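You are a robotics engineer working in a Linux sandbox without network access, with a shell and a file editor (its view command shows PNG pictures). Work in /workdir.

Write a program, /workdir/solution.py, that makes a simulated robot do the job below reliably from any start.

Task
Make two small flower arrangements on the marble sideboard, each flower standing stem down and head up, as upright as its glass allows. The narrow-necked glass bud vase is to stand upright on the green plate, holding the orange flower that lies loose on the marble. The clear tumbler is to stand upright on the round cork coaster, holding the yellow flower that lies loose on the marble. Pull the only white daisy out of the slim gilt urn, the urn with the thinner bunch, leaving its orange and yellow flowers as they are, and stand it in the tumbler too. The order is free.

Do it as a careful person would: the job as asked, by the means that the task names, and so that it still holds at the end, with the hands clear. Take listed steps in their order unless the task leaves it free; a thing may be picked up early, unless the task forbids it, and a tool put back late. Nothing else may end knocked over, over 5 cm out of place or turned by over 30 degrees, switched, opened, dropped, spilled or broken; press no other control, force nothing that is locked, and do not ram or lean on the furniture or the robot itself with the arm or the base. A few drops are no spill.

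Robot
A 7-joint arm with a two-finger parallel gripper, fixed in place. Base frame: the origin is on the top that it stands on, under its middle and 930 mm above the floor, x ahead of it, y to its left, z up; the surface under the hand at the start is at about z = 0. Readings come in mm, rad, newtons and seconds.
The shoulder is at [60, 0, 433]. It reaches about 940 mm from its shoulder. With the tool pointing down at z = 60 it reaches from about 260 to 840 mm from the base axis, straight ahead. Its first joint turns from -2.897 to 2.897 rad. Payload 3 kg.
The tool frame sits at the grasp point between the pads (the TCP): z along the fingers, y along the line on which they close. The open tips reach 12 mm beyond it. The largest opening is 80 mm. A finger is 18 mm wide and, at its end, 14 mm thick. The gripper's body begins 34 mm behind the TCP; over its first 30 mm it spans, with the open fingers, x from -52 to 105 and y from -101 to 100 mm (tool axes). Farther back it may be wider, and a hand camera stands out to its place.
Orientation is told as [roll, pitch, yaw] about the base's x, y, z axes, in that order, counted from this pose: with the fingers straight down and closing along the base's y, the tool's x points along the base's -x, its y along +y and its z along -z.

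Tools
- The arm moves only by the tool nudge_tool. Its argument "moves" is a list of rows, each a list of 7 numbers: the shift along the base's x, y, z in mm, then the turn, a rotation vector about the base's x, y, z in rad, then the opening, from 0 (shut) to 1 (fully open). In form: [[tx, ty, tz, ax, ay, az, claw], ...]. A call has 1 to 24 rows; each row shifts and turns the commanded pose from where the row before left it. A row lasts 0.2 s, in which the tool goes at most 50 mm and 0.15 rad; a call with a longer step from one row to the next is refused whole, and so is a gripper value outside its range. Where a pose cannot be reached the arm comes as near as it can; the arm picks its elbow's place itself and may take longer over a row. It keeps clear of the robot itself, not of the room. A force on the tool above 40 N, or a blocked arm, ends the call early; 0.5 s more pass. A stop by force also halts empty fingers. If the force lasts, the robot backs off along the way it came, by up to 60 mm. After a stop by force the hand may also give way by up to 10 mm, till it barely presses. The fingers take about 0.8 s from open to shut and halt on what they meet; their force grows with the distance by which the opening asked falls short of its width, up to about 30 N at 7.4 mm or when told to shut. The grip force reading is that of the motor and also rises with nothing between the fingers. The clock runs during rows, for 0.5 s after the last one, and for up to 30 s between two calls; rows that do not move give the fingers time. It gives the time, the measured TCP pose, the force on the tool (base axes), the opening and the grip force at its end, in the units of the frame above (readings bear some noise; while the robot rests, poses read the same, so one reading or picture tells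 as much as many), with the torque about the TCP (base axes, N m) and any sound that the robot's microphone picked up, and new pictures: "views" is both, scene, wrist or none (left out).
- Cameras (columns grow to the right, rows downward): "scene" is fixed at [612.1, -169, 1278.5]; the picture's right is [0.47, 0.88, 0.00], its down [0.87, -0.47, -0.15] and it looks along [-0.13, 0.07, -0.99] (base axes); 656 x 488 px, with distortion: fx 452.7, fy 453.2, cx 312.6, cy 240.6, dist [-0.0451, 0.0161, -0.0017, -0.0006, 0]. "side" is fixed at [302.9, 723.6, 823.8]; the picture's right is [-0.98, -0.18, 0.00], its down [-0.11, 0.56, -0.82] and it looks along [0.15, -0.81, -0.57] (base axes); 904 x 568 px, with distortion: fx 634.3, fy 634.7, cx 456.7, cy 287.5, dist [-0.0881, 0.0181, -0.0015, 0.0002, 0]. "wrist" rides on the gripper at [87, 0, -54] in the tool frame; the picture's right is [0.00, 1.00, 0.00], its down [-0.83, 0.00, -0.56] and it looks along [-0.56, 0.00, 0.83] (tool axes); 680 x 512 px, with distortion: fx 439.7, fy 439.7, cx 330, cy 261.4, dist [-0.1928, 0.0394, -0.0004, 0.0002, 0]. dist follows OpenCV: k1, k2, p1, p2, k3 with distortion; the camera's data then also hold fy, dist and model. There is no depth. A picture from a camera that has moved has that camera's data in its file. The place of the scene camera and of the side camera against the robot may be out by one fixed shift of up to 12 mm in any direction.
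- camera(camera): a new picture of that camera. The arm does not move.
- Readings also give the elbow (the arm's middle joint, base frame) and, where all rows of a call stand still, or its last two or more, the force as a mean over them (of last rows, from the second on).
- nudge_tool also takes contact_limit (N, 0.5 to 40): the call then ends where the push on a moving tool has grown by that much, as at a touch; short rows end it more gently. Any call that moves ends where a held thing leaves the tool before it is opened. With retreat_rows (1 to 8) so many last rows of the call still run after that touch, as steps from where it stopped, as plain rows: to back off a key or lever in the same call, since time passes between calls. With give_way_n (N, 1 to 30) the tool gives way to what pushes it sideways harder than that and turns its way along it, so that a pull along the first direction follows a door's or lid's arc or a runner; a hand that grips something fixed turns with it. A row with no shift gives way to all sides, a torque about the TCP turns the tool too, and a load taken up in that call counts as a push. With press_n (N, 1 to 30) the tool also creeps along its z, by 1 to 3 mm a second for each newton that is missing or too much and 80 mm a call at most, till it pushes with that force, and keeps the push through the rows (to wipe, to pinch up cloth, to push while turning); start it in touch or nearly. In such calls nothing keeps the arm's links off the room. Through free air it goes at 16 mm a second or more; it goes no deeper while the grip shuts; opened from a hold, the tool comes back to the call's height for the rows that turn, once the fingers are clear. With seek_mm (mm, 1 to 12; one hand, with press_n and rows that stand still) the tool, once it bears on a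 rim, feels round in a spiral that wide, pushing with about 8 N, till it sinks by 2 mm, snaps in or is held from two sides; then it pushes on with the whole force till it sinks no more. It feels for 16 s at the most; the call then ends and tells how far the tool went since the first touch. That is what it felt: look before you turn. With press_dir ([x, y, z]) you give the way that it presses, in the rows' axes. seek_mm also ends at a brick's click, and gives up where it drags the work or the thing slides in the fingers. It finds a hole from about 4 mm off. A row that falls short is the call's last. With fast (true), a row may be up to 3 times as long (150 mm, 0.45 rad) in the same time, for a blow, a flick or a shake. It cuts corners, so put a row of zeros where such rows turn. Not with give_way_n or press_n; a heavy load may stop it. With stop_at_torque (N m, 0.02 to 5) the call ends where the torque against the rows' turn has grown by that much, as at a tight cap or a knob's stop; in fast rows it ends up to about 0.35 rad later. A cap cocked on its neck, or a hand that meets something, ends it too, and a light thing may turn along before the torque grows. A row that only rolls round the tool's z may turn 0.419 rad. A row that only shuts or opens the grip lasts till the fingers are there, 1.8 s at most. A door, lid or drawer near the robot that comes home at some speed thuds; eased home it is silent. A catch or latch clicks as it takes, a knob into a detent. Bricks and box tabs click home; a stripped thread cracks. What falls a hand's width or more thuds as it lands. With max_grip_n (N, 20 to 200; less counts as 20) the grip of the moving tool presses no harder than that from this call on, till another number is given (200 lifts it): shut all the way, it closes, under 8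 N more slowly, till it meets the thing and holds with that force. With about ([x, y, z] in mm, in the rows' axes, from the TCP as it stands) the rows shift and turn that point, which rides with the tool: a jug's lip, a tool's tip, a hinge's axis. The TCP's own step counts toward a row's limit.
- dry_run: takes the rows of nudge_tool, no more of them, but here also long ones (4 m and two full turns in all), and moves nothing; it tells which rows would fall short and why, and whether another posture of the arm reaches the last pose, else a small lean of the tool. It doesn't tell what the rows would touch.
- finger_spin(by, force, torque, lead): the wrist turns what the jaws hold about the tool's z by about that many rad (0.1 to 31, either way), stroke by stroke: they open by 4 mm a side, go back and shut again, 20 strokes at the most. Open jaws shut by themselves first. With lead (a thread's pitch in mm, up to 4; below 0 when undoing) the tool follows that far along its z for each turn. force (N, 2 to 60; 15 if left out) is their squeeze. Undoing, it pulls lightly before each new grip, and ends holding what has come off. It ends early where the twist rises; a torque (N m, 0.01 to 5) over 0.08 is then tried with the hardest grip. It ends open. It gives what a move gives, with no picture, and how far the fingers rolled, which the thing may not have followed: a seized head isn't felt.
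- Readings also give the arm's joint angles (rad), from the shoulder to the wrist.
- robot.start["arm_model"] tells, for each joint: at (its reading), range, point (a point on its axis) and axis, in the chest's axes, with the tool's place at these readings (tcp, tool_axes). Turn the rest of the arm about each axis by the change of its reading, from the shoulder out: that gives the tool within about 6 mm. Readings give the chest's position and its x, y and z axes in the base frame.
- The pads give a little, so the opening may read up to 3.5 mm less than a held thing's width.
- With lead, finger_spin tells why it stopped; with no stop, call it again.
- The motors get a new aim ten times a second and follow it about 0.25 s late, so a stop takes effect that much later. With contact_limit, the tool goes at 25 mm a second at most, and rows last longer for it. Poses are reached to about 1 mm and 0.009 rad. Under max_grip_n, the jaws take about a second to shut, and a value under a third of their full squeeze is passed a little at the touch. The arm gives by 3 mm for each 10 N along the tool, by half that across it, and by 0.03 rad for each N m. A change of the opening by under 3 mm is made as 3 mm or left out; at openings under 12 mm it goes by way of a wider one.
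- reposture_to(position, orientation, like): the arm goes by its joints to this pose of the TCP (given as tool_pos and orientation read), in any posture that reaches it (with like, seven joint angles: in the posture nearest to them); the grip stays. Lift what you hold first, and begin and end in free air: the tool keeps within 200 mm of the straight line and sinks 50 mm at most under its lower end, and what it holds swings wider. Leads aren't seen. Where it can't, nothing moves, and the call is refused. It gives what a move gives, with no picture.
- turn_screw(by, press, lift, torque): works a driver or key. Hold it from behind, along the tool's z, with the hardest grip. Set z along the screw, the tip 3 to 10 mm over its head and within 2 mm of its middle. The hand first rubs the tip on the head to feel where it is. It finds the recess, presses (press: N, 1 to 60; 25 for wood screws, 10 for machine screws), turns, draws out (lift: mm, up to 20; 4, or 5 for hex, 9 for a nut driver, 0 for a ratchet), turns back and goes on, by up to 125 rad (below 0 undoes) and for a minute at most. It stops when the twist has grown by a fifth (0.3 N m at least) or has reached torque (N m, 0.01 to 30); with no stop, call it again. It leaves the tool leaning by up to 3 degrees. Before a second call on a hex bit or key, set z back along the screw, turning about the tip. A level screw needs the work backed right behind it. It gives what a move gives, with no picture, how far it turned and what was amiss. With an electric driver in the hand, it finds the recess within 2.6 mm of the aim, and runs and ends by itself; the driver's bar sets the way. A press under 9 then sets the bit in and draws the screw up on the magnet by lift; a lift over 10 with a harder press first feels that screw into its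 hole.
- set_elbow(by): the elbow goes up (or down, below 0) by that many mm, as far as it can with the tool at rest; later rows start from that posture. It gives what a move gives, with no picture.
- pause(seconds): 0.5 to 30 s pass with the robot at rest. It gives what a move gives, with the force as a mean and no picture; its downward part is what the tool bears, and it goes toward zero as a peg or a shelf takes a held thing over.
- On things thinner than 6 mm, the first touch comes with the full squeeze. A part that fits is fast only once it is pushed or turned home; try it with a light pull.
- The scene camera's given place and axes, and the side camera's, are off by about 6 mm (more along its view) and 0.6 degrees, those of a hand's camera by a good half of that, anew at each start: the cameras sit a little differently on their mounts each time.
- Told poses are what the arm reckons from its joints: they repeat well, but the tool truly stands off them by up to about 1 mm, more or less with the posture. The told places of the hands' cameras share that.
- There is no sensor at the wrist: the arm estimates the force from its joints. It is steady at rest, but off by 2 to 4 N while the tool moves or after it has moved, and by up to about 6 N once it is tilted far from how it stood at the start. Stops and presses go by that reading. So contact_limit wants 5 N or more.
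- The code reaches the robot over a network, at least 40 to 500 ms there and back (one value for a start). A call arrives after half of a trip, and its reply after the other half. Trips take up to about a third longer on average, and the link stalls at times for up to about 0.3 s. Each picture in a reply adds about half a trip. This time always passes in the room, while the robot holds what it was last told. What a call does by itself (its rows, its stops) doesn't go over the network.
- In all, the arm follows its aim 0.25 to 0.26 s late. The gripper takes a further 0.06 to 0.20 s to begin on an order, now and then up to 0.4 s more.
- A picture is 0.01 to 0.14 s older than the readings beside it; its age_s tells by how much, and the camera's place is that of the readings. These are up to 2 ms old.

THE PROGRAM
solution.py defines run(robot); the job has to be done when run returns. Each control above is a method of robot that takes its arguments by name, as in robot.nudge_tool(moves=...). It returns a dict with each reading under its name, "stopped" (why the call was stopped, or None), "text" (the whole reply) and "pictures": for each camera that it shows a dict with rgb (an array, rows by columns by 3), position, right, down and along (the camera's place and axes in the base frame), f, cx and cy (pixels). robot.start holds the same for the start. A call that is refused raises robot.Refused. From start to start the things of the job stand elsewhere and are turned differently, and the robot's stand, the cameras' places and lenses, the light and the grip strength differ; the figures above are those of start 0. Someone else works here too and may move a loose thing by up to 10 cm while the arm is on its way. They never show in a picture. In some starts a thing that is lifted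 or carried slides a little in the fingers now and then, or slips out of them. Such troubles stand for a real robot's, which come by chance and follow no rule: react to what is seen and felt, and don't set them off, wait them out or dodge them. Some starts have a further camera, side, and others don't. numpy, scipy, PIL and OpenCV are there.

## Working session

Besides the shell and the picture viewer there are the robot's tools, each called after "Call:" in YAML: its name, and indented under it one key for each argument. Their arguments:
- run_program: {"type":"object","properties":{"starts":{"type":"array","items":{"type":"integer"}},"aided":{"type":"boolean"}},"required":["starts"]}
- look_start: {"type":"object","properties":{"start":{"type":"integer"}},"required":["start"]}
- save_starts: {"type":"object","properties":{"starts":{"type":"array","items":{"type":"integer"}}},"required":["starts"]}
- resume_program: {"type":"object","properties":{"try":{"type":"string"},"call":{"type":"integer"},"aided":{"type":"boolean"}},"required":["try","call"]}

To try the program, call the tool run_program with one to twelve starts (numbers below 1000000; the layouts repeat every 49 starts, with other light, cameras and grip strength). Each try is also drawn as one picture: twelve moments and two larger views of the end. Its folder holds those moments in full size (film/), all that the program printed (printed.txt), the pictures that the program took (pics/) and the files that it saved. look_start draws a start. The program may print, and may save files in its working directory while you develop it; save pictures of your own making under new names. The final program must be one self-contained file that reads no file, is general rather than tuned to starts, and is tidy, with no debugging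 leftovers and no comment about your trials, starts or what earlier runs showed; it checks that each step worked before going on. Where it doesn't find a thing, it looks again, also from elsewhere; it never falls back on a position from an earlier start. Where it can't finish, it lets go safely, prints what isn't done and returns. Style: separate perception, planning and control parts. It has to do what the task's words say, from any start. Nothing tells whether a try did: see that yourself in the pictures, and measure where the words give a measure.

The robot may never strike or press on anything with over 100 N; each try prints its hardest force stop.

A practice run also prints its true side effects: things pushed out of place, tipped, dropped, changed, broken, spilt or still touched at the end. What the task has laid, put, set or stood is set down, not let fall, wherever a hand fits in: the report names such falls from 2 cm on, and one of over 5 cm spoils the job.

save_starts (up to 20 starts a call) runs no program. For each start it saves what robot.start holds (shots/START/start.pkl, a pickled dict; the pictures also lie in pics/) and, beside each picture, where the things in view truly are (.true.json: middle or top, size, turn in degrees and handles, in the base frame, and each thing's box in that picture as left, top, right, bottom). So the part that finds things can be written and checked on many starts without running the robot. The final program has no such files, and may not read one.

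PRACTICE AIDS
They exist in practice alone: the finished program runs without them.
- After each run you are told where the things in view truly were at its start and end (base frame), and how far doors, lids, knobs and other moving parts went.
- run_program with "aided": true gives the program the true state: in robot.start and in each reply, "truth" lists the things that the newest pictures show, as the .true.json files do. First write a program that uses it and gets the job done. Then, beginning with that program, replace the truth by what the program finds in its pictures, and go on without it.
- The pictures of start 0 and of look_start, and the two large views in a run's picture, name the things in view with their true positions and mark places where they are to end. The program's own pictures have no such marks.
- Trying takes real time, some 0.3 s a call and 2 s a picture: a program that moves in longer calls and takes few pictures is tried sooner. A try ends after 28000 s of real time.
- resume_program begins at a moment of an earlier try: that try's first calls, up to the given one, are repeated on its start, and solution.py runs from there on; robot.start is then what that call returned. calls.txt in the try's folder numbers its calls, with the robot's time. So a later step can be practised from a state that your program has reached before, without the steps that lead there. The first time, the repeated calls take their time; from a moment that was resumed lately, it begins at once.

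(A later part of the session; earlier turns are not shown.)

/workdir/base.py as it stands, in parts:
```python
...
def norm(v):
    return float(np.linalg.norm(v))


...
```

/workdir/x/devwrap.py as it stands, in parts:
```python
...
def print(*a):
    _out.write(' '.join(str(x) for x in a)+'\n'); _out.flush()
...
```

Call:
run_program:
  starts: [168,169,170,171,172,173,174,175]
  aided: true

```text
start 168: the program ran to its end; ended at 442 s after 234 calls; force stops 0; side effects: none; picture: runs/065_start168/film.png
truly, at the start (base frame, mm): spare silk marigold middle [328.0, -351.0, 13.0], turned 135.0 degrees; bud vase top [317.0, -642.0, 12.0], turned 33.0 degrees; bud vase middle [317.0, -642.0, 75.0], turned 33.0 degrees; side plate top [619.0, -600.0, 6.0], turned -21.0 degrees; tumbler middle [429.0, -767.0, 46.0], turned -24.0 degrees; coaster top [383.0, -458.0, 6.0], turned -134.0 degrees; silk daisy middle [3.0, -335.0, 319.0], turned 135.0 degrees; spare silk marigold middle [243.0, -266.0, 13.0], turned 135.0 degrees; silk marigold middle [-1.0, -469.0, 285.0], turned 135.0 degrees; silk marigold middle [43.0, -456.0, 282.0], turned 135.0 degrees; silk marigold middle [-56.0, -449.0, 288.0], turned 135.0 degrees; silk marigold middle [83.0, -402.0, 288.0], turned 135.0 degrees; silk marigold middle [21.0, -472.0, 254.0], turned 135.0 degrees; silk marigold middle [-22.0, -474.0, 250.0], turned 135.0 degrees; silk marigold middle [65.0, -434.0, 251.0], turned 135.0 degrees; silk marigold middle [-82.0, -390.0, 283.0], turned 135.0 degrees
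truly, at the end (base frame, mm): spare silk marigold middle [620.0, -599.0, 132.0], turned 1.0 degrees; bud vase top [619.0, -601.0, 18.0], turned 34.0 degrees; bud vase middle [619.0, -601.0, 81.0], turned 34.0 degrees; side plate top [619.0, -600.0, 6.0], turned -21.0 degrees; tumbler middle [384.0, -453.0, 52.0], turned -45.0 degrees; coaster top [383.0, -458.0, 6.0], turned -133.0 degrees; silk daisy middle [328.0, -506.0, 104.0], turned -88.0 degrees; tumbler top [384.0, -453.0, 18.0], turned -45.0 degrees; spare silk marigold middle [384.0, -418.0, 132.0], turned -2.0 degrees; silk marigold middle [83.0, -402.0, 288.0], turned 135.0 degrees; silk marigold middle [65.0, -434.0, 251.0], turned 135.0 degrees; silk marigold middle [95.0, -401.0, 251.0], turned 135.0 degrees; silk marigold middle [43.0, -456.0, 282.0], turned 135.0 degrees; silk marigold middle [21.0, -472.0, 254.0], turned 135.0 degrees; silk marigold middle [92.0, -364.0, 289.0], turned 135.0 degrees; silk marigold middle [-1.0, -469.0, 285.0], turned 135.0 degrees
truly, parts that move: crystal drop turns from -50 (shut) to 50 (open) degrees: 0 at the start, 0 to 0 on the way, 0 at the end; silver drawer slides from 0 (shut) to 400 (open) mm: 0 at the start, 0 to 0 on the way, 0 at the end; silver drawer ring turns from 0 (shut) to 120 (open) degrees: 0 at the start, 0 to 0 on the way, 0 at the end; drawer key turns from 0 (shut) to 90 (open) degrees: -0 at the start, -0 to -0 on the way, -0 at the end

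start 169: the program ran to its end; ended at 747 s after 373 calls; force stops 0; side effects: none; picture: runs/065_start169/film.png
truly, at the start (base frame, mm): spare silk marigold middle [430.0, -16.0, 13.0], turned 180.0 degrees; bud vase top [375.0, -201.0, 12.0], turned 126.0 degrees; bud vase middle [375.0, -201.0, 75.0], turned 126.0 degrees; side plate top [604.0, 14.0, 6.0], turned 14.0 degrees; tumbler middle [833.0, 7.0, 46.0], turned 86.0 degrees; coaster top [759.0, -194.0, 6.0], turned 167.0 degrees; silk daisy middle [188.0, -235.0, 319.0], turned -180.0 degrees; tumbler top [833.0, 7.0, 12.0], turned 86.0 degrees; spare silk marigold middle [310.0, -16.0, 13.0], turned 180.0 degrees; silk marigold middle [273.0, -192.0, 289.0], turned -180.0 degrees
truly, at the end (base frame, mm): spare silk marigold middle [602.0, 13.0, 133.0], turned -171.0 degrees; bud vase top [604.0, 12.0, 18.0], turned 76.0 degrees; bud vase middle [604.0, 12.0, 81.0], turned 76.0 degrees; side plate top [604.0, 14.0, 6.0], turned 14.0 degrees; tumbler middle [769.0, -188.0, 52.0], turned 83.0 degrees; coaster top [760.0, -193.0, 6.0], turned 167.0 degrees; silk daisy middle [805.0, -256.0, 104.0], turned -14.0 degrees; tumbler top [769.0, -188.0, 18.0], turned 83.0 degrees; spare silk marigold middle [804.0, -179.0, 132.0], turned 106.0 degrees; silk marigold middle [273.0, -192.0, 289.0], turned -180.0 degrees; silk marigold middle [293.0, -226.0, 288.0], turned 180.0 degrees; silk marigold middle [200.0, -178.0, 278.0], turned 180.0 degrees; silk marigold middle [303.0, -292.0, 282.0], turned -180.0 degrees
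truly, parts that move: silver drawer slides from 0 (shut) to 400 (open) mm: 0 at the start, 0 to 0 on the way, 0 at the end; drawer key turns from 0 (shut) to 90 (open) degrees: -0 at the start, -0 to -0 on the way, -0 at the end; silver drawer ring turns from 0 (shut) to 120 (open) degrees: 0 at the start, 0 to 0 on the way, 0 at the end

start 170: the program ran to its end; ended at 845 s after 437 calls; force stops 0; side effects: none; picture: runs/065_start170/film.png
truly, at the start (base frame, mm): spare silk marigold middle [328.0, -351.0, 13.0], turned 135.0 degrees; bud vase top [206.0, -503.0, 12.0], turned -60.0 degrees; bud vase middle [206.0, -503.0, 75.0], turned -60.0 degrees; side plate top [501.0, -441.0, 6.0], turned -36.0 degrees; tumbler middle [496.0, -712.0, 46.0], turned 43.0 degrees; coaster top [299.0, -614.0, 6.0], turned -38.0 degrees; silk daisy middle [3.0, -335.0, 319.0], turned 135.0 degrees; tumbler top [496.0, -712.0, 12.0], turned 43.0 degrees; spare silk marigold middle [243.0, -266.0, 13.0], turned 135.0 degrees; silk marigold middle [92.0, -364.0, 289.0], turned 135.0 degrees; silk marigold middle [83.0, -402.0, 288.0], turned 135.0 degrees; silk marigold middle [51.0, -303.0, 278.0], turned 135.0 degrees; silk marigold middle [69.0, -322.0, 251.0], turned 135.0 degrees; silk marigold middle [95.0, -401.0, 251.0], turned 135.0 degrees
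truly, at the end (base frame, mm): spare silk marigold middle [499.0, -443.0, 133.0], turned -51.0 degrees; bud vase top [500.0, -441.0, 18.0], turned -60.0 degrees; bud vase middle [500.0, -441.0, 81.0], turned -60.0 degrees; side plate top [501.0, -441.0, 6.0], turned -36.0 degrees; tumbler middle [300.0, -602.0, 52.0], turned -12.0 degrees; coaster top [300.0, -612.0, 6.0], turned -38.0 degrees; silk daisy middle [334.0, -671.0, 103.0], turned -17.0 degrees; tumbler top [300.0, -602.0, 18.0], turned -12.0 degrees; spare silk marigold middle [309.0, -567.0, 132.0], turned 19.0 degrees; silk marigold middle [92.0, -364.0, 289.0], turned 135.0 degrees; silk marigold middle [51.0, -303.0, 278.0], turned 135.0 degrees; silk marigold middle [83.0, -402.0, 288.0], turned 135.0 degrees; silk marigold middle [-26.0, -303.0, 287.0], turned 135.0 degrees; silk marigold middle [69.0, -322.0, 251.0], turned 135.0 degrees; silk marigold middle [43.0, -456.0, 282.0], turned 135.0 degrees
truly, parts that move: crystal drop turns from -50 (shut) to 50 (open) degrees: 0 at the start, 0 to 0 on the way, 0 at the end; silver drawer slides from 0 (shut) to 400 (open) mm: 0 at the start, 0 to 0 on the way, 0 at the end; drawer key turns from 0 (shut) to 90 (open) degrees: -0 at the start, -0 to -0 on the way, -0 at the end; silver drawer ring turns from 0 (shut) to 120 (open) degrees: 0 at the start, 0 to 0 on the way, 0 at the end; candle drawer ring turns from 0 (shut) to 120 (open) degrees: 0 at the start, 0 to 0 on the way, 0 at the end

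start 171: the program ran to its end; ended at 802 s after 362 calls; force stops 0; side effects: none; picture: runs/065_start171/film.png
truly, at the start (base frame, mm): spare silk marigold middle [364.0, -315.0, 13.0], turned 135.0 degrees; bud vase top [169.0, -429.0, 12.0], turned -3.0 degrees; bud vase middle [169.0, -429.0, 75.0], turned -3.0 degrees; side plate top [501.0, -383.0, 6.0], turned 44.0 degrees; tumbler middle [615.0, -560.0, 46.0], turned 167.0 degrees; coaster top [393.0, -535.0, 6.0], turned 57.0 degrees; silk daisy middle [38.0, -299.0, 319.0], turned 135.0 degrees; tumbler top [615.0, -560.0, 12.0], turned 167.0 degrees; spare silk marigold middle [279.0, -230.0, 13.0], turned 135.0 degrees; silk marigold middle [128.0, -329.0, 289.0], turned 135.0 degrees; silk marigold middle [118.0, -367.0, 288.0], turned 135.0 degrees; silk marigold middle [78.0, -421.0, 282.0], turned 135.0 degrees; silk marigold middle [87.0, -268.0, 278.0], turned 135.0 degrees; silk marigold middle [130.0, -365.0, 251.0], turned 135.0 degrees; silk marigold middle [104.0, -287.0, 251.0], turned 135.0 degrees; silk marigold middle [101.0, -398.0, 251.0], turned 135.0 degrees
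truly, at the end (base frame, mm): spare silk marigold middle [502.0, -381.0, 133.0], turned -22.0 degrees; bud vase top [501.0, -384.0, 18.0], turned 77.0 degrees; bud vase middle [501.0, -384.0, 81.0], turned 77.0 degrees; side plate top [501.0, -383.0, 6.0], turned 44.0 degrees; tumbler middle [392.0, -534.0, 52.0], turned 147.0 degrees; coaster top [393.0, -535.0, 6.0], turned 57.0 degrees; silk daisy middle [431.0, -601.0, 103.0], turned -13.0 degrees; tumbler top [392.0, -534.0, 18.0], turned 147.0 degrees; spare silk marigold middle [394.0, -570.0, 132.0], turned -128.0 degrees; silk marigold middle [128.0, -329.0, 289.0], turned 135.0 degrees; silk marigold middle [118.0, -367.0, 288.0], turned 135.0 degrees; silk marigold middle [87.0, -268.0, 278.0], turned 135.0 degrees; silk marigold middle [9.0, -267.0, 287.0], turned 135.0 degrees; silk marigold middle [78.0, -421.0, 282.0], turned 135.0 degrees; silk marigold middle [104.0, -287.0, 251.0], turned 135.0 degrees; silk marigold middle [35.0, -434.0, 285.0], turned 135.0 degrees
truly, parts that move: crystal drop turns from -50 (shut) to 50 (open) degrees: 0 at the start, 0 to 0 on the way, 0 at the end; silver drawer slides from 0 (shut) to 400 (open) mm: 0 at the start, 0 to 0 on the way, 0 at the end; drawer key turns from 0 (shut) to 90 (open) degrees: -0 at the start, -0 to -0 on the way, -0 at the end; silver drawer ring turns from 0 (shut) to 120 (open) degrees: 0 at the start, 0 to 0 on the way, 0 at the end

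start 172: the program ran to its end; ended at 582 s after 304 calls; force stops 0; side effects: none; picture: runs/065_start172/film.png
truly, at the start (base frame, mm): spare silk marigold middle [380.0, -16.0, 13.0], turned 180.0 degrees; bud vase top [470.0, -175.0, 12.0], turned -8.0 degrees; bud vase middle [470.0, -175.0, 75.0], turned -8.0 degrees; side plate top [737.0, 72.0, 6.0], turned -95.0 degrees; tumbler middle [844.0, -141.0, 46.0], turned 138.0 degrees; coaster top [589.0, -171.0, 6.0], turned 173.0 degrees; silk daisy middle [138.0, -235.0, 319.0], turned -180.0 degrees; tumbler top [844.0, -141.0, 12.0], turned 138.0 degrees; spare silk marigold middle [260.0, -16.0, 13.0], turned 180.0 degrees; silk marigold middle [223.0, -192.0, 289.0], turned -180.0 degrees; silk marigold middle [243.0, -226.0, 288.0], turned 180.0 degrees; silk marigold middle [150.0, -178.0, 278.0], turned 180.0 degrees; silk marigold middle [253.0, -293.0, 282.0], turned -180.0 degrees; silk marigold middle [250.0, -216.0, 251.0], turned 180.0 degrees
truly, at the end (base frame, mm): spare silk marigold middle [740.0, 69.0, 133.0], turned 73.0 degrees; bud vase top [739.0, 72.0, 18.0], turned 17.0 degrees; bud vase middle [739.0, 72.0, 81.0], turned 17.0 degrees; side plate top [737.0, 72.0, 6.0], turned -95.0 degrees; tumbler middle [587.0, -169.0, 52.0], turned 90.0 degrees; coaster top [589.0, -171.0, 6.0], turned 173.0 degrees; silk daisy middle [565.0, -242.0, 104.0], turned -61.0 degrees; tumbler top [587.0, -169.0, 18.0], turned 90.0 degrees; spare silk marigold middle [570.0, -137.0, 132.0], turned 21.0 degrees; silk marigold middle [223.0, -192.0, 289.0], turned -180.0 degrees; silk marigold middle [243.0, -226.0, 288.0], turned 180.0 degrees; silk marigold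 middle [150.0, -178.0, 278.0], turned 180.0 degrees; silk marigold middle [253.0, -293.0, 282.0], turned -180.0 degrees
truly, parts that move: silver drawer slides from 0 (shut) to 400 (open) mm: 0 at the start, 0 to 0 on the way, 0 at the end; drawer key turns from 0 (shut) to 90 (open) degrees: -0 at the start, -0 to -0 on the way, -0 at the end; silver drawer ring turns from 0 (shut) to 120 (open) degrees: 0 at the start, 0 to 0 on the way, 0 at the end

start 173: the program ran to its end; ended at 705 s after 374 calls; force stops 0; side effects: none; picture: runs/065_start173/film.png
truly, at the start (base frame, mm): spare silk marigold middle [364.0, -315.0, 13.0], turned 135.0 degrees; bud vase top [193.0, -408.0, 12.0], turned 84.0 degrees; bud vase middle [193.0, -408.0, 75.0], turned 84.0 degrees; side plate top [659.0, -554.0, 6.0], turned 6.0 degrees; tumbler middle [488.0, -713.0, 46.0], turned 53.0 degrees; coaster top [349.0, -562.0, 6.0], turned -82.0 degrees; silk daisy middle [38.0, -299.0, 319.0], turned 135.0 degrees; tumbler top [488.0, -713.0, 12.0], turned 53.0 degrees; spare silk marigold middle [279.0, -230.0, 13.0], turned 135.0 degrees; silk marigold middle [128.0, -329.0, 289.0], turned 135.0 degrees; silk marigold middle [118.0, -367.0, 288.0], turned 135.0 degrees; silk marigold middle [78.0, -421.0, 282.0], turned 135.0 degrees; silk marigold middle [87.0, -268.0, 278.0], turned 135.0 degrees; silk marigold middle [130.0, -365.0, 251.0], turned 135.0 degrees; silk marigold middle [35.0, -434.0, 285.0], turned 135.0 degrees; silk marigold middle [104.0, -287.0, 251.0], turned 135.0 degrees
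truly, at the end (base frame, mm): spare silk marigold middle [657.0, -555.0, 133.0], turned 9.0 degrees; bud vase top [659.0, -553.0, 18.0], turned 163.0 degrees; bud vase middle [659.0, -553.0, 81.0], turned 163.0 degrees; side plate top [659.0, -554.0, 6.0], turned 6.0 degrees; tumbler middle [349.0, -551.0, 52.0], turned 30.0 degrees; coaster top [349.0, -561.0, 6.0], turned -82.0 degrees; silk daisy middle [280.0, -586.0, 103.0], turned -106.0 degrees; tumbler top [349.0, -551.0, 18.0], turned 30.0 degrees; spare silk marigold middle [357.0, -516.0, 132.0], turned 92.0 degrees; silk marigold middle [128.0, -329.0, 289.0], turned 135.0 degrees; silk marigold middle [118.0, -367.0, 288.0], turned 135.0 degrees; silk marigold middle [87.0, -268.0, 278.0], turned 135.0 degrees; silk marigold middle [9.0, -267.0, 287.0], turned 135.0 degrees; silk marigold middle [78.0, -421.0, 282.0], turned 135.0 degrees; silk marigold middle [104.0, -287.0, 251.0], turned 135.0 degrees; silk marigold middle [35.0, -434.0, 285.0], turned 135.0 degrees
truly, parts that move: crystal drop turns from -50 (shut) to 50 (open) degrees: 0 at the start, 0 to 0 on the way, 0 at the end; silver drawer slides from 0 (shut) to 400 (open) mm: 0 at the start, 0 to 0 on the way, 0 at the end; drawer key turns from 0 (shut) to 90 (open) degrees: -0 at the start, -0 to -0 on the way, -0 at the end; silver drawer ring turns from 0 (shut) to 120 (open) degrees: 0 at the start, 0 to 0 on the way, 0 at the end

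start 174: the program ran to its end; ended at 725 s after 373 calls; force stops 0; side effects: none; picture: runs/065_start174/film.png
truly, at the start (base frame, mm): spare silk marigold middle [328.0, -351.0, 13.0], turned 135.0 degrees; bud vase top [225.0, -494.0, 12.0], turned -50.0 degrees; bud vase middle [225.0, -494.0, 75.0], turned -50.0 degrees; side plate top [564.0, -523.0, 6.0], turned 155.0 degrees; tumbler middle [469.0, -705.0, 46.0], turned 154.0 degrees; coaster top [364.0, -620.0, 6.0], turned 100.0 degrees; silk daisy middle [3.0, -335.0, 319.0], turned 135.0 degrees; tumbler top [469.0, -705.0, 12.0], turned 154.0 degrees; spare silk marigold middle [243.0, -266.0, 13.0], turned 135.0 degrees; silk marigold middle [-56.0, -449.0, 288.0], turned 135.0 degrees; silk marigold middle [-82.0, -390.0, 283.0], turned 135.0 degrees; silk marigold middle [-1.0, -469.0, 285.0], turned 135.0 degrees; silk marigold middle [-78.0, -349.0, 281.0], turned 135.0 degrees; silk marigold middle [43.0, -456.0, 282.0], turned 135.0 degrees; silk marigold middle [-26.0, -303.0, 287.0], turned 135.0 degrees; silk marigold middle [-55.0, -445.0, 250.0], turned 135.0 degrees
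truly, at the end (base frame, mm): spare silk marigold middle [566.0, -526.0, 133.0], turned -1.0 degrees; bud vase top [564.0, -523.0, 18.0], turned -25.0 degrees; bud vase middle [564.0, -523.0, 81.0], turned -25.0 degrees; side plate top [564.0, -523.0, 6.0], turned 155.0 degrees; tumbler middle [366.0, -611.0, 52.0], turned 152.0 degrees; coaster top [365.0, -618.0, 6.0], turned 100.0 degrees; silk daisy middle [402.0, -678.0, 104.0], turned -16.0 degrees; tumbler top [366.0, -611.0, 18.0], turned 152.0 degrees; spare silk marigold middle [375.0, -576.0, 132.0], turned -125.0 degrees; silk marigold middle [92.0, -364.0, 289.0], turned 135.0 degrees; silk marigold middle [51.0, -303.0, 278.0], turned 135.0 degrees; silk marigold middle [83.0, -402.0, 288.0], turned 135.0 degrees; silk marigold middle [-26.0, -303.0, 287.0], turned 135.0 degrees; silk marigold middle [69.0, -322.0, 251.0], turned 135.0 degrees; silk marigold middle [43.0, -456.0, 282.0], turned 135.0 degrees
truly, parts that move: silver drawer slides from 0 (shut) to 400 (open) mm: 0 at the start, 0 to 0 on the way, 0 at the end; drawer key turns from 0 (shut) to 90 (open) degrees: -0 at the start, -0 to -0 on the way, -0 at the end; silver drawer ring turns from 0 (shut) to 120 (open) degrees: 0 at the start, 0 to 0 on the way, 0 at the end; candle drawer ring turns from 0 (shut) to 120 (open) degrees: 0 at the start, 0 to 0 on the way, 0 at the end

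start 175: the program ran to its end; ended at 658 s after 333 calls; force stops 0; side effects: none; picture: runs/065_start175/film.png
truly, at the start (base frame, mm): spare silk marigold middle [328.0, -351.0, 13.0], turned 135.0 degrees; bud vase middle [163.0, -442.0, 75.0], turned -91.0 degrees; side plate top [502.0, -457.0, 6.0], turned 145.0 degrees; tumbler middle [543.0, -721.0, 46.0], turned -30.0 degrees; coaster top [360.0, -599.0, 6.0], turned -3.0 degrees; silk daisy middle [3.0, -335.0, 319.0], turned 135.0 degrees; tumbler top [543.0, -721.0, 12.0], turned -30.0 degrees; spare silk marigold middle [243.0, -266.0, 13.0], turned 135.0 degrees; silk marigold middle [92.0, -364.0, 289.0], turned 135.0 degrees; silk marigold middle [51.0, -303.0, 278.0], turned 135.0 degrees; silk marigold middle [83.0, -402.0, 288.0], turned 135.0 degrees
truly, at the end (base frame, mm): spare silk marigold middle [505.0, -456.0, 133.0], turned -16.0 degrees; bud vase top [503.0, -458.0, 18.0], turned -141.0 degrees; bud vase middle [503.0, -458.0, 81.0], turned -141.0 degrees; side plate top [502.0, -457.0, 6.0], turned 145.0 degrees; tumbler middle [363.0, -608.0, 52.0], turned -58.0 degrees; coaster top [360.0, -600.0, 6.0], turned -3.0 degrees; silk daisy middle [288.0, -625.0, 104.0], turned -122.0 degrees; tumbler top [363.0, -608.0, 18.0], turned -58.0 degrees; spare silk marigold middle [364.0, -644.0, 132.0], turned -48.0 degrees; silk marigold middle [92.0, -364.0, 289.0], turned 135.0 degrees; silk marigold middle [51.0, -303.0, 278.0], turned 135.0 degrees; silk marigold middle [83.0, -402.0, 288.0], turned 135.0 degrees; silk marigold middle [-26.0, -303.0, 287.0], turned 135.0 degrees; silk marigold middle [69.0, -322.0, 251.0], turned 135.0 degrees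; silk marigold middle [43.0, -456.0, 282.0], turned 135.0 degrees
truly, parts that move: crystal drop turns from -50 (shut) to 50 (open) degrees: 0 at the start, 0 to 0 on the way, 0 at the end; drawer key turns from 0 (shut) to 90 (open) degrees: -0 at the start, -0 to -0 on the way, -0 at the end
```

```bash
cd /workdir; for i in 168 169 170 171 172 173 174 175; do echo "== $i"; grep -v "^   \[" runs/065_start$i/dev.txt | awk '/# REDO/{f=1} f' | grep -v "spot\|track\|shows\|lies_still\|touch\|begin" | awk '/match/{ if ($0 ~ /tumbler/) printf "  (%s %s)", $2, $(NF>12?9:9); next} {print ""; printf "%s", substr($0,1,70)}' | sed 's/ cpu.*mount \[[^(]*//' | tr '\n' ';' | cut -c1-1400; echo; grep -c . runs/065_start$i/dev.txt; awk '/# REDO/{exit} /Setback/' runs/065_start$i/dev.txt; done
```

```text
== 168
;# REDO;inspect tumbler t 416(white 38.5)  (white 38.5)  (white 38.9)  (yellow 3.9);Setback: not seen in the tumbler: white daisy.;rescue_flower white daisy t 438;Traceback (most recent call last):;  File "solution.py", line 2837, in run;    print('# REDO'); j.attempt(j.inspect,TUMBLER); j.attempt(j.rescue_;                                                   ~~~~~~~~~^^^^^^^^^^;  File "solution.py", line 2823, in _attempt;    _att(self,method,thing);    ~~~~^^^^^^^^^^^^^^^^^^^;  File "solution.py", line 2744, in attempt;    method(thing);    ~~~~~~^^^^^^^;  File "solution.py", line 2592, in rescue_flower;    flower = self.layout.flowers[kind];             ~~~~~~~~~~~~~~~~~~~^^^^^^;KeyError: Kind(name='white daisy', length=262.0, knee=120.0, bend=0.21;;END t 441.8

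218
== 169
;# REDO;inspect tumbler t 421(white 39.6)  (yellow 2.8);rescue_flower white daisy t 432;# takes 1;lay_flower_down white daisy t 451;inspect tumbler t 468(yellow 3.6);rescue_flower yellow flower t 478;lay_flower_down yellow flower t 501;inspect tumbler t 521;pick_flower white daisy t 534;insert_flower white daisy t 558;      stance white daisy roll 0;inspect tumbler t 614(white 39.0);pick_flower yellow flower t 627;insert_flower yellow flower t 668;      stance yellow flower roll -85;      CHANGED tumbler [ 763. -190.   52.] -> [ 770. -188.   52.] 0;inspect tumbler t 717(white 39.2)  (yellow 2.7);inspect bud vase t 730;go_to_lookout  t 741;Both arrangements are made.;END t 747.3

310
== 170
;# REDO;inspect tumbler t 468(white 39.1)  (yellow 3.0);rescue_flower white daisy t 478;# takes 0;lay_flower_down white daisy t 498;inspect tumbler t 516(yellow 3.2);pick_flower white daisy t 533;insert_flower white daisy t 564;Setback: no way was found to the tumbler.;insert_flower white daisy t 572;Setback: no way was found to the tumbler.;insert_flower white daisy t 578;Setback: no way was found to the tumbler.;lay_flower_down white daisy t 591;inspect tumbler t 610(yellow 3.5);rescue_flower yellow flower t 623;lay_flower_down yellow flower t 643;inspect tumbler t 663;pick_flower white daisy t 674;insert_flower white daisy t 704;      stance white daisy roll 0;inspect tumbler t 738(white 37.9);pick_flower yellow flower t 748;insert_flower yellow flower t 778;      stance yellow flower roll -59;      CHANGED tumbler [ 300. -606.   52.] -> [ 300. -602.   52.] 0;inspect tumbler t 817(white 40.4)  (yellow 3.0);inspect bud vase t 826;go_to_lookout  t 838;Both arrangements are made.;END t 844.7

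373
== 171
;# REDO;inspect tumbler t 439(white 39.1)  (yellow 3.3);rescue_flower white daisy t 450;# takes 1;lay_flower_down white daisy t 472;inspect tumbler t 502(yellow 3.4);rescue_flower yellow flower t 521;lay_flower_down yellow flower t 541;inspect tumbler t 566;pick_flower white daisy t 576;insert_flower white daisy t 606;      stance white daisy roll 0;inspect tumbler t 662(white 39.7);pick_flower yellow flower t 672;insert_flower yellow flower t 700;      stance yellow flower roll 89;      CHANGED tumbler [ 393. -529.   52.] -> [ 392. -534.   52.] 0;inspect tumbler t 751(white 39.7)  (white 39.6)  (white 39.7)  (yellow 2.8);inspect bud vase t 780;go_to_lookout  t 793;Both arrangements are made.;END t 801.5

303
== 172
;# REDO;inspect tumbler t 415(white 39.5)  (yellow 3.6);rescue_flower white daisy t 425;# takes 0;lay_flower_down white daisy t 445;inspect tumbler t 468(yellow 3.9);pick_flower white daisy t 477;insert_flower white daisy t 501;      stance white daisy roll 0;inspect tumbler t 535(white 39.2)  (yellow 4.0);inspect bud vase t 548;go_to_lookout  t 568;Both arrangements are made.;END t 581.6

252
== 173
;# REDO;inspect tumbler t 377(white 39.5)  (yellow 3.4);rescue_flower white daisy t 388;# takes 0;lay_flower_down white daisy t 407;inspect tumbler t 428(yellow 3.5);pick_flower white daisy t 438;insert_flower white daisy t 467;Setback: no way was found to the tumbler.;insert_flower white daisy t 473;Setback: no way was found to the tumbler.;insert_flower white daisy t 477;Setback: no way was found to the tumbler.;lay_flower_down white daisy t 481;inspect tumbler t 499(yellow 3.6);rescue_flower yellow flower t 509;lay_flower_down yellow flower t 524;inspect tumbler t 541;pick_flower white daisy t 550;insert_flower white daisy t 573;      stance white daisy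 roll 0;inspect tumbler t 602(white 39.7);pick_flower yellow flower t 614;insert_flower yellow flower t 642;      stance yellow flower roll 39;      CHANGED tumbler [ 346. -557.   52.] -> [ 349. -551.   52.] 0;inspect tumbler t 679(white 39.7)  (yellow 3.5);inspect bud vase t 689;go_to_lookout  t 701;Both arrangements are made.;END t 704.9

334
== 174
;# REDO;inspect tumbler t 379(white 39.0)  (yellow 3.1);rescue_flower white daisy t 388;# takes 0;lay_flower_down white daisy t 408;inspect tumbler t 426(yellow 4.3);pick_flower white daisy t 437;insert_flower white daisy t 469;Setback: no way was found to the tumbler.;insert_flower white daisy t 478;Setback: no way was found to the tumbler.;insert_flower white daisy t 484;Setback: no way was found to the tumbler.;lay_flower_down white daisy t 488;inspect tumbler t 507(yellow 5.2);rescue_flower yellow flower t 519;lay_flower_down yellow flower t 538;inspect tumbler t 555;pick_flower white daisy t 564;insert_flower white daisy t 588;      stance white daisy roll 0;inspect tumbler t 619(white 40.0);pick_flower yellow flower t 628;insert_flower yellow flower t 659;      stance yellow flower roll -41;      CHANGED tumbler [ 365. -615.   52.] -> [ 366. -611.   52.] 0;inspect tumbler t 698(white 39.1)  (yellow 2.8);inspect bud vase t 707;go_to_lookout  t 720;Both arrangements are made.;END t 724.8

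337
== 175
;# REDO;inspect tumbler t 401(white 39.5)  (yellow 3.2);rescue_flower white daisy t 411;# takes 0;lay_flower_down white daisy t 433;inspect tumbler t 452(yellow 37.9);pick_flower white daisy t 462;insert_flower white daisy t 490;      stance white daisy roll 0;inspect tumbler t 529(white 38.9)  (yellow 37.8);pick_flower yellow flower t 544(yellow 38.1)  (yellow 38.3);insert_flower yellow flower t 580;      stance yellow flower roll 177;      CHANGED tumbler [ 362. -603.   52.] -> [ 363. -608.   52.] 0;inspect tumbler t 623(white 39.4)  (yellow 3.2);inspect bud vase t 635;go_to_lookout  t 650;Both arrangements are made.;END t 657.7

279
```

```bash
cd /workdir && awk '/# REDO/{f=1} f' runs/065_start168/dev.txt | head -24 | cut -c1-170; grep "match white" runs/065_start168/dev.txt | cut -c1-150; cat src/24_flowers.py
```

```text
# REDO
inspect tumbler t 416 cpu 37 mount [ 2.9 -2.2 -0.8 -0.1  0.4 -0. ]
   [68 look<locate] t 420 open 80.0
      spot tumbler True [ 384.5 -452.4    6. ] err [0.5 0.6]
   [69 look<locate] t 427 open 80.0
      spot tumbler True [ 384.3 -452.1    6. ] err [0.3 0.9]
      spot cork coaster True [ 384.3 -456.8    0. ] err [1.3 1.2]
      spot cork coaster True [ 384.2 -456.3    0. ] err [1.2 1.7]
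      match white daisy tumbler 2 0.52 0.32 tilt 38.5 tip [19.4 22.8  0. ] true tilt 39 off [26.1 25.6  3.6]
   [70 look<study] t 431 open 80.0
      match white daisy tumbler 3 0.60 0.39 tilt 38.5 tip [18.8 23.2  0.1] true tilt 39 off [26.  25.4  3.7]
   [71 look<study] t 438 open 80.0
      match white daisy tumbler 4 0.66 0.31 tilt 38.9 tip [19.8 23.3  0.1] true tilt 39 off [26.2 25.5  3.3]
      match yellow flower tumbler 2 0.78 0.96 tilt 3.9 tip [-1.1 29.3  0. ] true tilt 3 off [0.7 2.8 0.2]
Setback: not seen in the tumbler: white daisy.
rescue_flower white daisy t 438 cpu 40 mount [ 2.9 -2.2 -0.8 -0.1  0.4 -0. ]
Traceback (most recent call last):
  File "solution.py", line 2837, in run
    print('# REDO'); j.attempt(j.inspect,TUMBLER); j.attempt(j.rescue_flower,DAISY)
                                                   ~~~~~~~~~^^^^^^^^^^^^^^^^^^^^^^^
  File "solution.py", line 2823, in _attempt
    _att(self,method,thing)
    ~~~~^^^^^^^^^^^^^^^^^^^
  File "solution.py", line 2744, in attempt
      match white daisy slim urn 3 0.13 0.70 tilt 0.9 tip [-5.9 14.7  0. ] true tilt 1 off [ -6.  -24.  -20.5]
# =============================================================================
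# Perception: flowers
# =============================================================================

def in_ring(offsets, inner, outer):
    """Level offsets, made longer or shorter till they end within a ring."""
    offsets = offsets * [1, 1, 0]
    return unit(offsets) * np.clip(np.linalg.norm(offsets, axis=1, keepdims=True), inner, outer)


class FlowerSearch:
    """Finds a flower in some pictures by shaking many guesses and keeping those that match best.

    The flower stands in a holder (a glass or the slim urn) or, with none, lies on the marble:
    on its side, or upended on its face with the stem in the air.
    """

    def __init__(self, views, layout, kind, holder, about, known=()):
        self.views, self.layout, self.kind, self.holder = views, layout, kind, holder
        self.random = np.random.default_rng(2)
        self.scales = [float(view.mm_per_pixel(about)) for view in views]
        self.stems = [view.stems(scale) for view, scale in zip(views, self.scales)]
        blank = 2.6 * STEM_RADIUS if holder else 14.0     # the width in which known stems are left out
        for view, scale, stems in zip(views, self.scales, self.stems):
            for other in known:
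                line = view.project(other.at(np.linspace(0, other.kind.length, 20))).astype(np.int32)
                cv2.polylines(stems, [line], False, 0.0, int(blank / scale) + 2)

    def at(self, frames, distance):
        return frames[:, :3] @ [*self.kind.points(distance), 1]

    def at_rim(self, tips, axes):
        """Where stems pass the level of their glass's rim, from the middle of the rim."""
        tips = tips - self.layout.places[self.holder] - UP * self.holder.height
        return tips - axes * tips[:, 2:] / np.maximum(axes[:, 2:], 0.3)

    def settle(self, tips, axes, bends):
        """Frames (n, 4, 4) as near to the given tips, stems and bends as the flower can rest."""
        layout, kind = self.layout, self.kind
        if self.holder is None:
            bow, _, span = kind.points(kind.length)
            upended, steep = axes[:, 2] < -0.3, np.clip(axes[:, 2], *UPENDED_RISE)
            bends = unit(bends - axes * (axes * bends).sum(axis=1, keepdims=True))
            low, ground = layout.surface(tips) + STEM_RADIUS, layout.surface(tips + axes * span) - bow * bends[:, 2]
            rise = np.where(upended, steep, np.maximum(ground + RESTING_HEAD - low, 0) / span)[:, None]
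            tips = np.column_stack([tips[:, :2], np.where(upended, ground + UPENDED_HEAD - steep * span, low)])
            axes = unit(axes * [1, 1, 0]) * np.sqrt(1 - rise ** 2) + UP * rise
        else:
            floor, radius = layout.floor_of(self.holder)
            if self.holder is SLIM_URN:
                tips, axes = floor + in_ring(tips - floor, 0, radius), unit(UP + HOLDER_PLAY * unit(bends * [1, 1, 0]))
            else:       # the tip of a stem that lies low may have ridden up the wall
                tops = floor + in_ring(self.at_rim(tips, axes), 0, self.holder.radius - 2) + UP * self.holder.depth
                ridden = np.clip(tips[:, 2:] - floor[2], 0, 25) * (axes[:, 2:] < 0.8)
                tips = floor + in_ring(tips - floor, np.minimum(ridden, 1) * (radius - 3), radius + 1) + UP * ridden
                axes = unit(tops - tips)
        frames = np.tile(np.eye(4), (len(tips), 1, 1))
        across = unit(np.cross(axes, bends))
        frames[:, :3] = np.stack([np.cross(across, axes), across, axes, tips], axis=-1)
        return frames

    def standing_guesses(self, count=12000):
        """Random ways to stand in the holder."""
        (floor, radius), random = self.layout.floor_of(self.holder), self.random
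        tips, tops, bends = (unit(random.normal(size=(count, 3)) * [1, 1, 0]) for _ in range(3))
        tips = floor + tips * radius * random.random((count, 1)) ** 0.4
        if self.holder is SLIM_URN:
            return self.settle(tips, tops, bends)
        tops = floor + tops * (self.holder.radius - 4.5) + UP * self.holder.depth
        tips += UP * random.normal(size=(count, 1)).clip(0) * 10
        return self.settle(tips, unit(tops - tips), bends)

    def lying_guesses(self, count=60000):
        """Random ways to lie along lines through pairs of stem pixels on the marble."""
        spots = [np.zeros((0, 3))]
        for view, stems in zip(self.views, self.stems):
            rays = view.rays(np.argwhere(stems * view.open > 0.6)[::2, ::-1])
            rays = rays[rays[:, 2] < -0.2]
            spots.append(view.eye + rays * (10 - view.eye[2]) / rays[:, 2:])
        spots = np.vstack(spots)
        spots = spots[self.layout.marble.holds(spots, 20) & (np.linalg.norm(spots, axis=1) < WORK_LENGTH)]
        first, second = spots[self.random.integers(len(spots), size=(2, count))] if len(spots) else np.zeros((2, 1, 3))
        spare = self.kind.length - LEAF_DEPTH - np.linalg.norm(second - first, axis=1)
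        keep = np.flatnonzero((spare > 0) & (spare < 130))[:12000]
        axes = unit(second - first)[keep]
        tips = first[keep] - axes * (spare[keep] * self.random.random(len(keep)))[:, None]
        return self.settle(tips, axes, self.random.normal(size=axes.shape))

    def upended(self, frames):
        """Random ways to lie upended with the same heads."""
        ways, bends = unit(self.random.normal(size=(2, len(frames), 3)) * [1, 1, 0])
        axes = unit(ways - UP * 0.77)
        return self.settle(self.at(frames, self.kind.length) - axes * self.kind.length, axes, bends)

    def shaken(self, frames, spread, copies):
        frames = np.repeat(frames, copies, axis=0)
        shake = self.random.normal(size=(4, len(frames), 3)) * spread * self.random.random((len(frames), 1))
        axes, pivot = frames[:, :3, 2], self.kind.points(self.kind.length)
        bends = frames[:, :3, 0] + shake[2] / 8
        rolled = self.settle(frames[:, :3, 3], axes, bends)
        tips = frames[:, :3, 3] + (frames[:, :3, :3] - rolled[:, :3, :3]) @ pivot * (self.holder is SLIM_URN)
        tips += shake[0] + axes * shake[3][:, :1] * 2 * (self.holder is None)
        return self.settle(tips, unit(axes * 170 + shake[1] - shake[0]), bends)

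    def on_disc(self, view, scale, frames, sigma):
        discs = view.discs[np.abs(np.log(view.discs[:, 2] * scale / DISC_RADIUS)) < 0.7, :2]
        tops = view.project(self.at(frames, DAISY.length + DISC_RISE))
        away = np.linalg.norm(tops[:, None] - discs, axis=-1).min(axis=1, keepdims=True, initial=1e3) * scale
        return 1 / (1 + (away / (1.5 * sigma)) ** 2)

    def matches(self, frames, blur):
        """How well the stems, heads and tips of frames match the pictures, blurred by so many mm."""
        kind, total, weight = self.kind, 0, 1e-3
        first = 100.0 if self.holder is SLIM_URN else 4.0
        parts = [kind.points(np.linspace(first, kind.length - LEAF_DEPTH - 6, 18)),
                 kind.ring(kind.length, 22.0, 6), kind.ring(kind.length - 18, 7.0, 3),
                 kind.points(np.array([1.0, -1.0]) * max(blur, 2.0))]
        points = np.einsum('nij,mj->nmi', frames[:, :3, :3], np.vstack(parts)) + frames[:, None, :3, 3]
        cuts = np.cumsum([len(part) for part in parts[:-1]])
        for view, scale, stems in zip(self.views, self.scales, self.stems):
            sigma = max(blur, 2.0, 0.9 * scale)
            pixels = view.project(points)
            stem, head, leaves, tip = np.split(pixels, cuts, axis=1)
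            soft = blurred(stems, sigma / scale)
            ridges = soft - blurred(stems, (2.5 * sigma + 3) / scale)
            on_stem = np.tanh(view.read(ridges, stem) * (0.35 + 0.75 * sigma)) / 0.76
            petals = blurred(view.petal, max(blur, 4.0) / scale)
            on_head = view.read(petals, head)
            on_leaves = view.read(blurred(np.maximum(view.petal, ramp(view.light, 0.45, 0.25)), 4.0 / scale), leaves)
            on_tip = view.read(soft, tip) * [1, -1] * max(1.0, 0.45 * sigma) * 2
            seen = np.split(view.read(view.open, pixels), cuts, axis=1)
            seen[3] = seen[3].min(axis=1, keepdims=True)
            if kind is DAISY:       # known by its disc or, from behind, by leaves without coloured petals
                on_disc = self.on_disc(view, scale, frames, sigma)
                coloured = np.maximum(on_head.mean(axis=1), view.read(petals, leaves).mean(axis=1))
                behind = (on_leaves.mean(axis=1) * ramp(coloured, 0.3, 0.1))[:, None]
                on_head = np.maximum(on_disc, 0.65 * behind * (self.holder is not SLIM_URN))
                seen[1] = np.maximum(seen[2].min(axis=1, keepdims=True), on_disc)
            found = (on_stem, on_head, on_leaves, on_tip)
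            total = total + view.trust * np.array([(on * part).mean(axis=1) for on, part in zip(found, seen)])
            weight = weight + view.trust * np.array([0.2 + 0.8 * part.mean(axis=1) for part in seen])
        return total / weight

    def scores(self, frames, blur):
        weights = {None: [1.0, 0.3, 0.15, 0.25], SLIM_URN: [1.0, 2.0, 0.0, 0.0]}.get(self.holder, [1.0, 0.5, 0.1, 0.1])
        scores = weights @ self.matches(frames, blur)
        if self.holder is SLIM_URN:     # its stems bend away from its axis
            out = unit((self.at(frames, self.kind.length) - self.layout.urns[SLIM_URN]) * [1, 1, 0])
            scores -= 3 * (1 - (out * frames[:, :3, 0]).sum(axis=1))
        elif self.holder:               # a stem mostly rests on the rim and on the floor
            out = np.linalg.norm(self.at_rim(frames[:, :3, 3], frames[:, :3, 2]), axis=1)
            ridden = frames[:, 2, 3] - self.layout.floor_of(self.holder)[0][2]
            scores -= 0.05 * ramp(self.holder.radius - out, 5.5, 10.0) + 0.004 * ridden
        else:                           # the marble's edges look like stems
            for distance, margin in ((self.kind.knee, 30), (self.kind.length, 0)):
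                scores -= ~self.layout.marble.holds(self.at(frames, distance), margin)
        return scores

    def best(self, frames):
        """The best flower that comes of some first guesses, and how well its stem and its head match."""
        if not len(frames):
            return None, 0.0, 0.0
        for blur in (7.0, 5.0, 3.5, 2.5, 1.6, 1.0, 0.5):
            kept = frames[np.argsort(-self.scores(frames, blur))[:int(20 + 15 * blur)]]
            frames = np.concatenate([kept, self.shaken(kept, blur, 1500 // len(kept))])
        frame = frames[np.argmax(self.scores(frames, 0.5))]
        stem, head = self.matches(frame[None], 0.5)[:2, 0]
        return Flower(self.kind, frame), float(stem), float(head)


def petal_hue(views, flower):
    """The hue of a marigold's petals in the picture that shows most of them."""
    hue, most = 0.0, 0.0
    for view in views:
        spot = np.zeros(view.open.shape, np.uint8)
        cv2.fillConvexPoly(spot, view.hull(ball_points(flower.head, HEAD_RADIUS)), 1)
        petals = spot * view.open * view.petal > 0.9
        area = petals.sum() * view.mm_per_pixel(flower.head) ** 2 * view.trust
        if area > most:
            hue, most = float(np.median(view.hsv[0][petals])), area
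    return hue
```

```bash
cd /workdir && cat src/28_observer.py
```

```text
# =============================================================================
# Perception: keeping the layout up to date
# =============================================================================

THINGS = (SLIM_URN, FULL_URN, PLATE, COASTER, VASE, TUMBLER, DAISY, YELLOW, ORANGE)
FROM_AFAR, FROM_NEAR = 0.1, 0.3     # how well a flower's stem has to match
HUE_BETWEEN = 38.5                  # between orange and yellow petals
CLOSE_BY, SHIFTED = 30.0, 130.0     # how far off a thing is looked for: as measured, and as someone may have moved it


def is_plain(circle, thing):
    """Whether a circle can be trusted by itself: veins in the marble may look like a part of the vase's rim."""
    return thing is not VASE or circle.share > 0.72


def may_be(kind, hue):
    """Whether a marigold of some hue may be of a kind; the backs of its petals look redder than their faces."""
    return hue > HUE_BETWEEN - 1.5 if kind is YELLOW else hue < HUE_BETWEEN + 1.5


class Observer:
    """Holds the layout and changes it by what pictures show."""

    def __init__(self):
        self.layout, self.mount = Layout(), Mount()
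        self.sightings, self.close_views = {}, {}   # of each round thing, since it was last touched

    @property
    def missing(self):
        return [thing for thing in THINGS if not self.layout.knows(thing) and thing is not self.layout.held]

    def forget(self, *things):
        layout = self.layout
        for table in (layout.urns, layout.places, layout.flowers, layout.leans, self.sightings, self.close_views):
            for thing in things:
                table.pop(thing, None)

    def disturb(self, glass):
        """Takes note that a glass may be nudged, so that earlier sights no longer tell its exact place."""
        for thing in (glass, SUPPORT[glass]):
            self.sightings.pop(thing, None)

    def past_urns(self, views, up_to=np.inf):
        """Some views without the parts of the urns that are up to so far from the camera."""
        outlines = urn_outlines(self.layout)
        return [view.without(body for body in outlines if norm(body.mean(axis=0) - view.eye) < up_to) for view in views]

    def note(self, thing, view, circle):
        """Takes in one sight of a round thing; the last few sights of it, unmoved, give its place."""
        places, sightings = self.layout.places, self.sightings.get(thing)
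        if view.mount is None:
            places.setdefault(thing, circle.centre - UP * thing.height)
            return
        sight = Sightings(circle.centre[2], [view.told], [unit(to_local(view.pose, circle.centre))])
        if sightings and level_gap(circle.centre, places[thing]) < self.mount.leeway(sightings, sight):
            sightings.poses += sight.poses
            sightings.rays += sight.rays
        else:
            self.sightings[thing] = sight
            self.mount.series += [sight] * (thing is not COASTER)   # its edge has no sharp height
        self.mount.adjust()
        for known, sightings in self.sightings.items():
            hits, weights = sightings.hits(self.mount.pose)
            places[known] = at_height(np.average(hits[-3:], 0, weights[-3:] ** 2), sightings.height - known.height)

    def find_aslant(self, views, places, needed):
        """Takes in the tumbler if so many views show it aslant near one of some places, and tells whether they do."""
        found = LeanSearch(views, self.layout, places).best(needed)
        if found:
            rim, self.layout.leans[TUMBLER] = found
            self.layout.places[TUMBLER] = rim - UP * TUMBLER.height
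            self.disturb(TUMBLER)
        return found is not None

    def spot_aslant(self, view):
        """Measures the tumbler if the last close views show it aslant on the plate's edge, and tells if they do."""
        layout, place = self.layout, self.layout.places[TUMBLER]
        layout.leans.pop(TUMBLER, None)
        by_plate = layout.knows(PLATE) and level_gap(place, layout.places[PLATE]) < PLATE.radius + TUMBLER.height
        if not by_plate or layout.is_done(TUMBLER) or view.mm_per_pixel(place) > 1.1:
            return False
        views = self.close_views[TUMBLER] = self.close_views.get(TUMBLER, [])[-2:] + [view]
        return len(views) > 1 and self.find_aslant(views, [place], len(views))

    def spot(self, thing, view, reach=CLOSE_BY):
        """Measures a round thing within reach of its believed place, and tells whether it was seen."""
        if thing is TUMBLER and self.spot_aslant(view):
            return True
        place = self.layout.places[thing]
        for limit in sorted({CLOSE_BY, reach}):
            before = norm(place + UP * thing.height - view.eye) if limit == CLOSE_BY and thing in SUPPORT else np.inf
            circle = find_circle(self.past_urns([view], before)[0], thing, self.layout, place, limit)
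            if circle and (limit == CLOSE_BY or is_plain(circle, thing)):
                self.note(thing, view, circle)
                return True
        return False

    def lies_still(self, support, view):
        """Whether the colour of a half hidden support fits its believed place about as well as any near it."""
        chart = Chart.around(self.layout.places[support], 3 * support.radius, support.radius / 16)
        colour, seen = chart.lay(view, view.glaze if support is PLATE else view.cork, support.height)
        evidence = ((colour > 0.35) - np.float32(0.35)) * seen
        fit = filtered(evidence, chart.ring(-chart.pitch, 0.94 * support.radius))
        return fit[48, 48] > fit[16:81, 16:81].max() - 0.08

    def search_round(self, thing, views):
        circles = [find_circle(view, thing, self.layout) for view in views]
        found = [(circle, view) for circle, view in zip(circles, views) if circle and is_plain(circle, thing)]
        if found:
            circle, best = max(found, key=lambda pair: pair[0].share + 0.3 * pair[1].trust)
            self.note(thing, best, circle)
            for view in views:
                if view is not best and view.mount:
                    self.spot(thing, view)

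    def search_aslant(self, views):
        """Searches the plate's edge for the tumbler, if that is missing."""
        if TUMBLER in self.missing and self.layout.knows(PLATE):
            edge = circle_points(self.layout.places[PLATE], PLATE.radius, 12)
            self.find_aslant([view for view in self.past_urns(views) if view.mount], edge, 2)

    def match_flower(self, kind, views, holder, least, others, near=None):
        """A flower of some shape in a holder or lying, maybe near a guess, apart from other flowers."""
        if holder is not SLIM_URN:
            heads = [ball_points(other.head, HEAD_RADIUS) for other in others if kind is not DAISY or not holder]
            views = [view.without(heads) for view in self.past_urns(views)]
        layout = self.layout
        about = near.head if near else layout.floor_of(holder)[0] + UP * 180 if holder else layout.marble.along * 450
        search = FlowerSearch(views, layout, kind, holder, about, others)
        if holder:
            guesses = search.standing_guesses()
        else:
            guesses = search.shaken(near.frame[None], 15.0, 5000) if near else search.lying_guesses()
            guesses = np.concatenate([guesses, search.upended(guesses)]) if len(views) > 1 else guesses
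        flower, stem, head = search.best(guesses)
        hidden_stem = holder is SLIM_URN
        return flower if head > least + 0.1 and (stem > least or hidden_stem) else None

    def measure_flower(self, kind, views, holder):
        """Measures a flower from near, in a holder or else lying, and tells whether it was seen."""
        flowers = self.layout.flowers
        others = [flower for flower in flowers.values() if flower.kind is not kind]
        if holder:
            flower = self.match_flower(kind, views, holder, FROM_NEAR, others)
        else:
            flower = (self.match_flower(kind, views, None, FROM_NEAR, others, flowers[kind])
                      or self.match_flower(kind, views[-1:], None, FROM_NEAR, others))
            if flower and kind is not DAISY and not may_be(kind, petal_hue(views, flower)):
                return False
        if flower:
            flowers[kind] = flower
        return flower is not None

    def shows_flower(self, flower, view):
        """Whether a picture from close by shows a flower where it is believed to be."""
        search = FlowerSearch([view], self.layout, flower.kind, self.layout.holder_of(flower), flower.head)
        stem, head = search.matches(flower.frame[None], 4.0)[:2, 0]
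        return head > 0.25 and (stem > 0.2 or flower.kind is DAISY)

    def search_flowers(self, views):
        flowers = self.layout.flowers
        for kind, holder in ((DAISY, SLIM_URN), (DAISY, TUMBLER), (YELLOW, TUMBLER), (ORANGE, VASE), (DAISY, None)):
            if kind in self.missing and (holder is None or self.layout.knows(holder)):
                if flower := self.match_flower(kind, views, holder, FROM_AFAR, flowers.values()):
                    flowers[kind] = flower
        wanted, lying = [kind for kind in (ORANGE, YELLOW) if kind in self.missing], []
        for kind in wanted:
            if flower := self.match_flower(kind, views, None, FROM_AFAR, [*flowers.values(), *lying]):
                lying.append(flower)
        hues = [petal_hue(views, flower) for flower in lying]
        for flower, hue in zip(lying, hues):
            kind = wanted[-1] if hue > (np.mean(hues) if len(hues) == 2 else HUE_BETWEEN) else wanted[0]
            if may_be(kind, hue):
                flowers[kind] = Flower(kind, flower.frame)

    def survey(self, views):
        """Searches some pictures for all that is missing."""
        layout = self.layout
        layout.marble = layout.marble or find_marble(views)
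        for urn in (SLIM_URN, FULL_URN):
            if not layout.knows(urn):
                place = find_urn(views, layout.marble, urn, layout.urns.values()) if layout.marble else None
                if place is None:
                    return
                layout.urns[urn] = fit_outline(views, FULL_URN_BODIES, place) if urn is FULL_URN else place
        for thing in self.missing:
            if isinstance(thing, Round):
                self.search_round(thing, self.past_urns(views))
        self.search_flowers(views)
```

```bash
cd /workdir && cat > t92.py <<'EOF'
import glob,re,numpy as np,collections
R=collections.defaultdict(list)
for f in sorted(glob.glob('runs/0[5-9]*/dev.txt')):
    step=''
    for l in open(f):
        if l[0]!=' ' and ' cpu ' in l: step=l.split()[0]
        m=re.match(r'\s+match (\w+ \w+) (tumbler|bud vase|None|slim urn) (\d+) (\S+) (\S+) tilt (\S+) tip \[(.*?)\]\s*(?:true tilt (\S+) off \[(.*?)\])?',l)
        if not m or step=='search': continue
        off=np.array(m[9].split(),float) if m[9] else None
        R[m[1],m[2]].append((float(m[4]),float(m[5]),float(m[6]),m[8],None if off is None else round(np.linalg.norm(off)),f[5:17],int(m[3])))
for k,v in R.items():
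    if k[1]=='slim urn': continue
    a=np.array([x[:2] for x in v]); print(k,len(v),'stem pct',np.percentile(a[:,0],[1,5,25,50]).round(2),'head',np.percentile(a[:,1],[1,5,25,50]).round(2))
    low=[x for x in v if x[0]<=0.3 or x[1]<=0.4]
    print('   ',len(low),'; '.join(f'{x[0]} {x[1]} t{x[2]:.0f}/{x[3]} o{x[4]} {x[5][:3]}_{x[5][9:]}' for x in sorted(low,key=lambda x:-x[0]-x[1])[:45]))
EOF
python3 t92.py
```

```text
('white daisy', 'tumbler') 224 stem pct [0.19 0.47 0.57 0.63] head [0.24 0.39 0.55 0.59]
    13 0.67 0.38 t39/39 o37 065_168; 0.6 0.39 t38/39 o37 065_168; 0.66 0.33 t40/3 o32 065_171; 0.66 0.31 t39/39 o37 065_168; 0.67 0.23 t40/3 o32 065_171; 0.51 0.37 t39/39 o35 060_144; 0.52 0.32 t38/39 o37 065_168; 0.47 0.29 t46/45 o7 063_147; 0.42 0.29 t45/45 o6 063_147; 0.56 0.01 t37/None oNone 063_147; 0.04 0.5 t4/3 o75 064_161; 0.14 0.3 t25/3 o69 064_161; 0.06 0.2 t14/3 o19 064_161
('yellow flower', 'None') 144 stem pct [0.03 0.84 0.88 0.9 ] head [0.18 0.58 0.66 0.74]
    5 0.92 0.0 t86/None oNone 054_132; 0.03 0.81 t82/130 o89 054_132; 0.03 0.81 t82/130 o89 054_132; 0.03 0.8 t83/130 o89 054_132; 0.81 0.0 t85/None oNone 054_132
('yellow flower', 'tumbler') 180 stem pct [0.3  0.41 0.57 0.62] head [0.01 0.75 0.92 0.95]
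    4 0.28 0.94 t39/40 o2 064_161; 0.46 0.0 t23/None oNone 054_132; 0.3 0.0 t23/None oNone 054_132; 0.22 0.01 t22/None oNone 054_132
('orange flower', 'None') 124 stem pct [0.85 0.87 0.89 0.9 ] head [0.6  0.64 0.69 0.78]
    0 
('orange flower', 'bud vase') 67 stem pct [0.62 0.66 0.73 0.78] head [0.8  0.87 0.93 0.95]
    0 
('white daisy', 'None') 32 stem pct [0.82 0.83 0.86 0.88] head [0.44 0.49 0.54 0.64]
    0 
```

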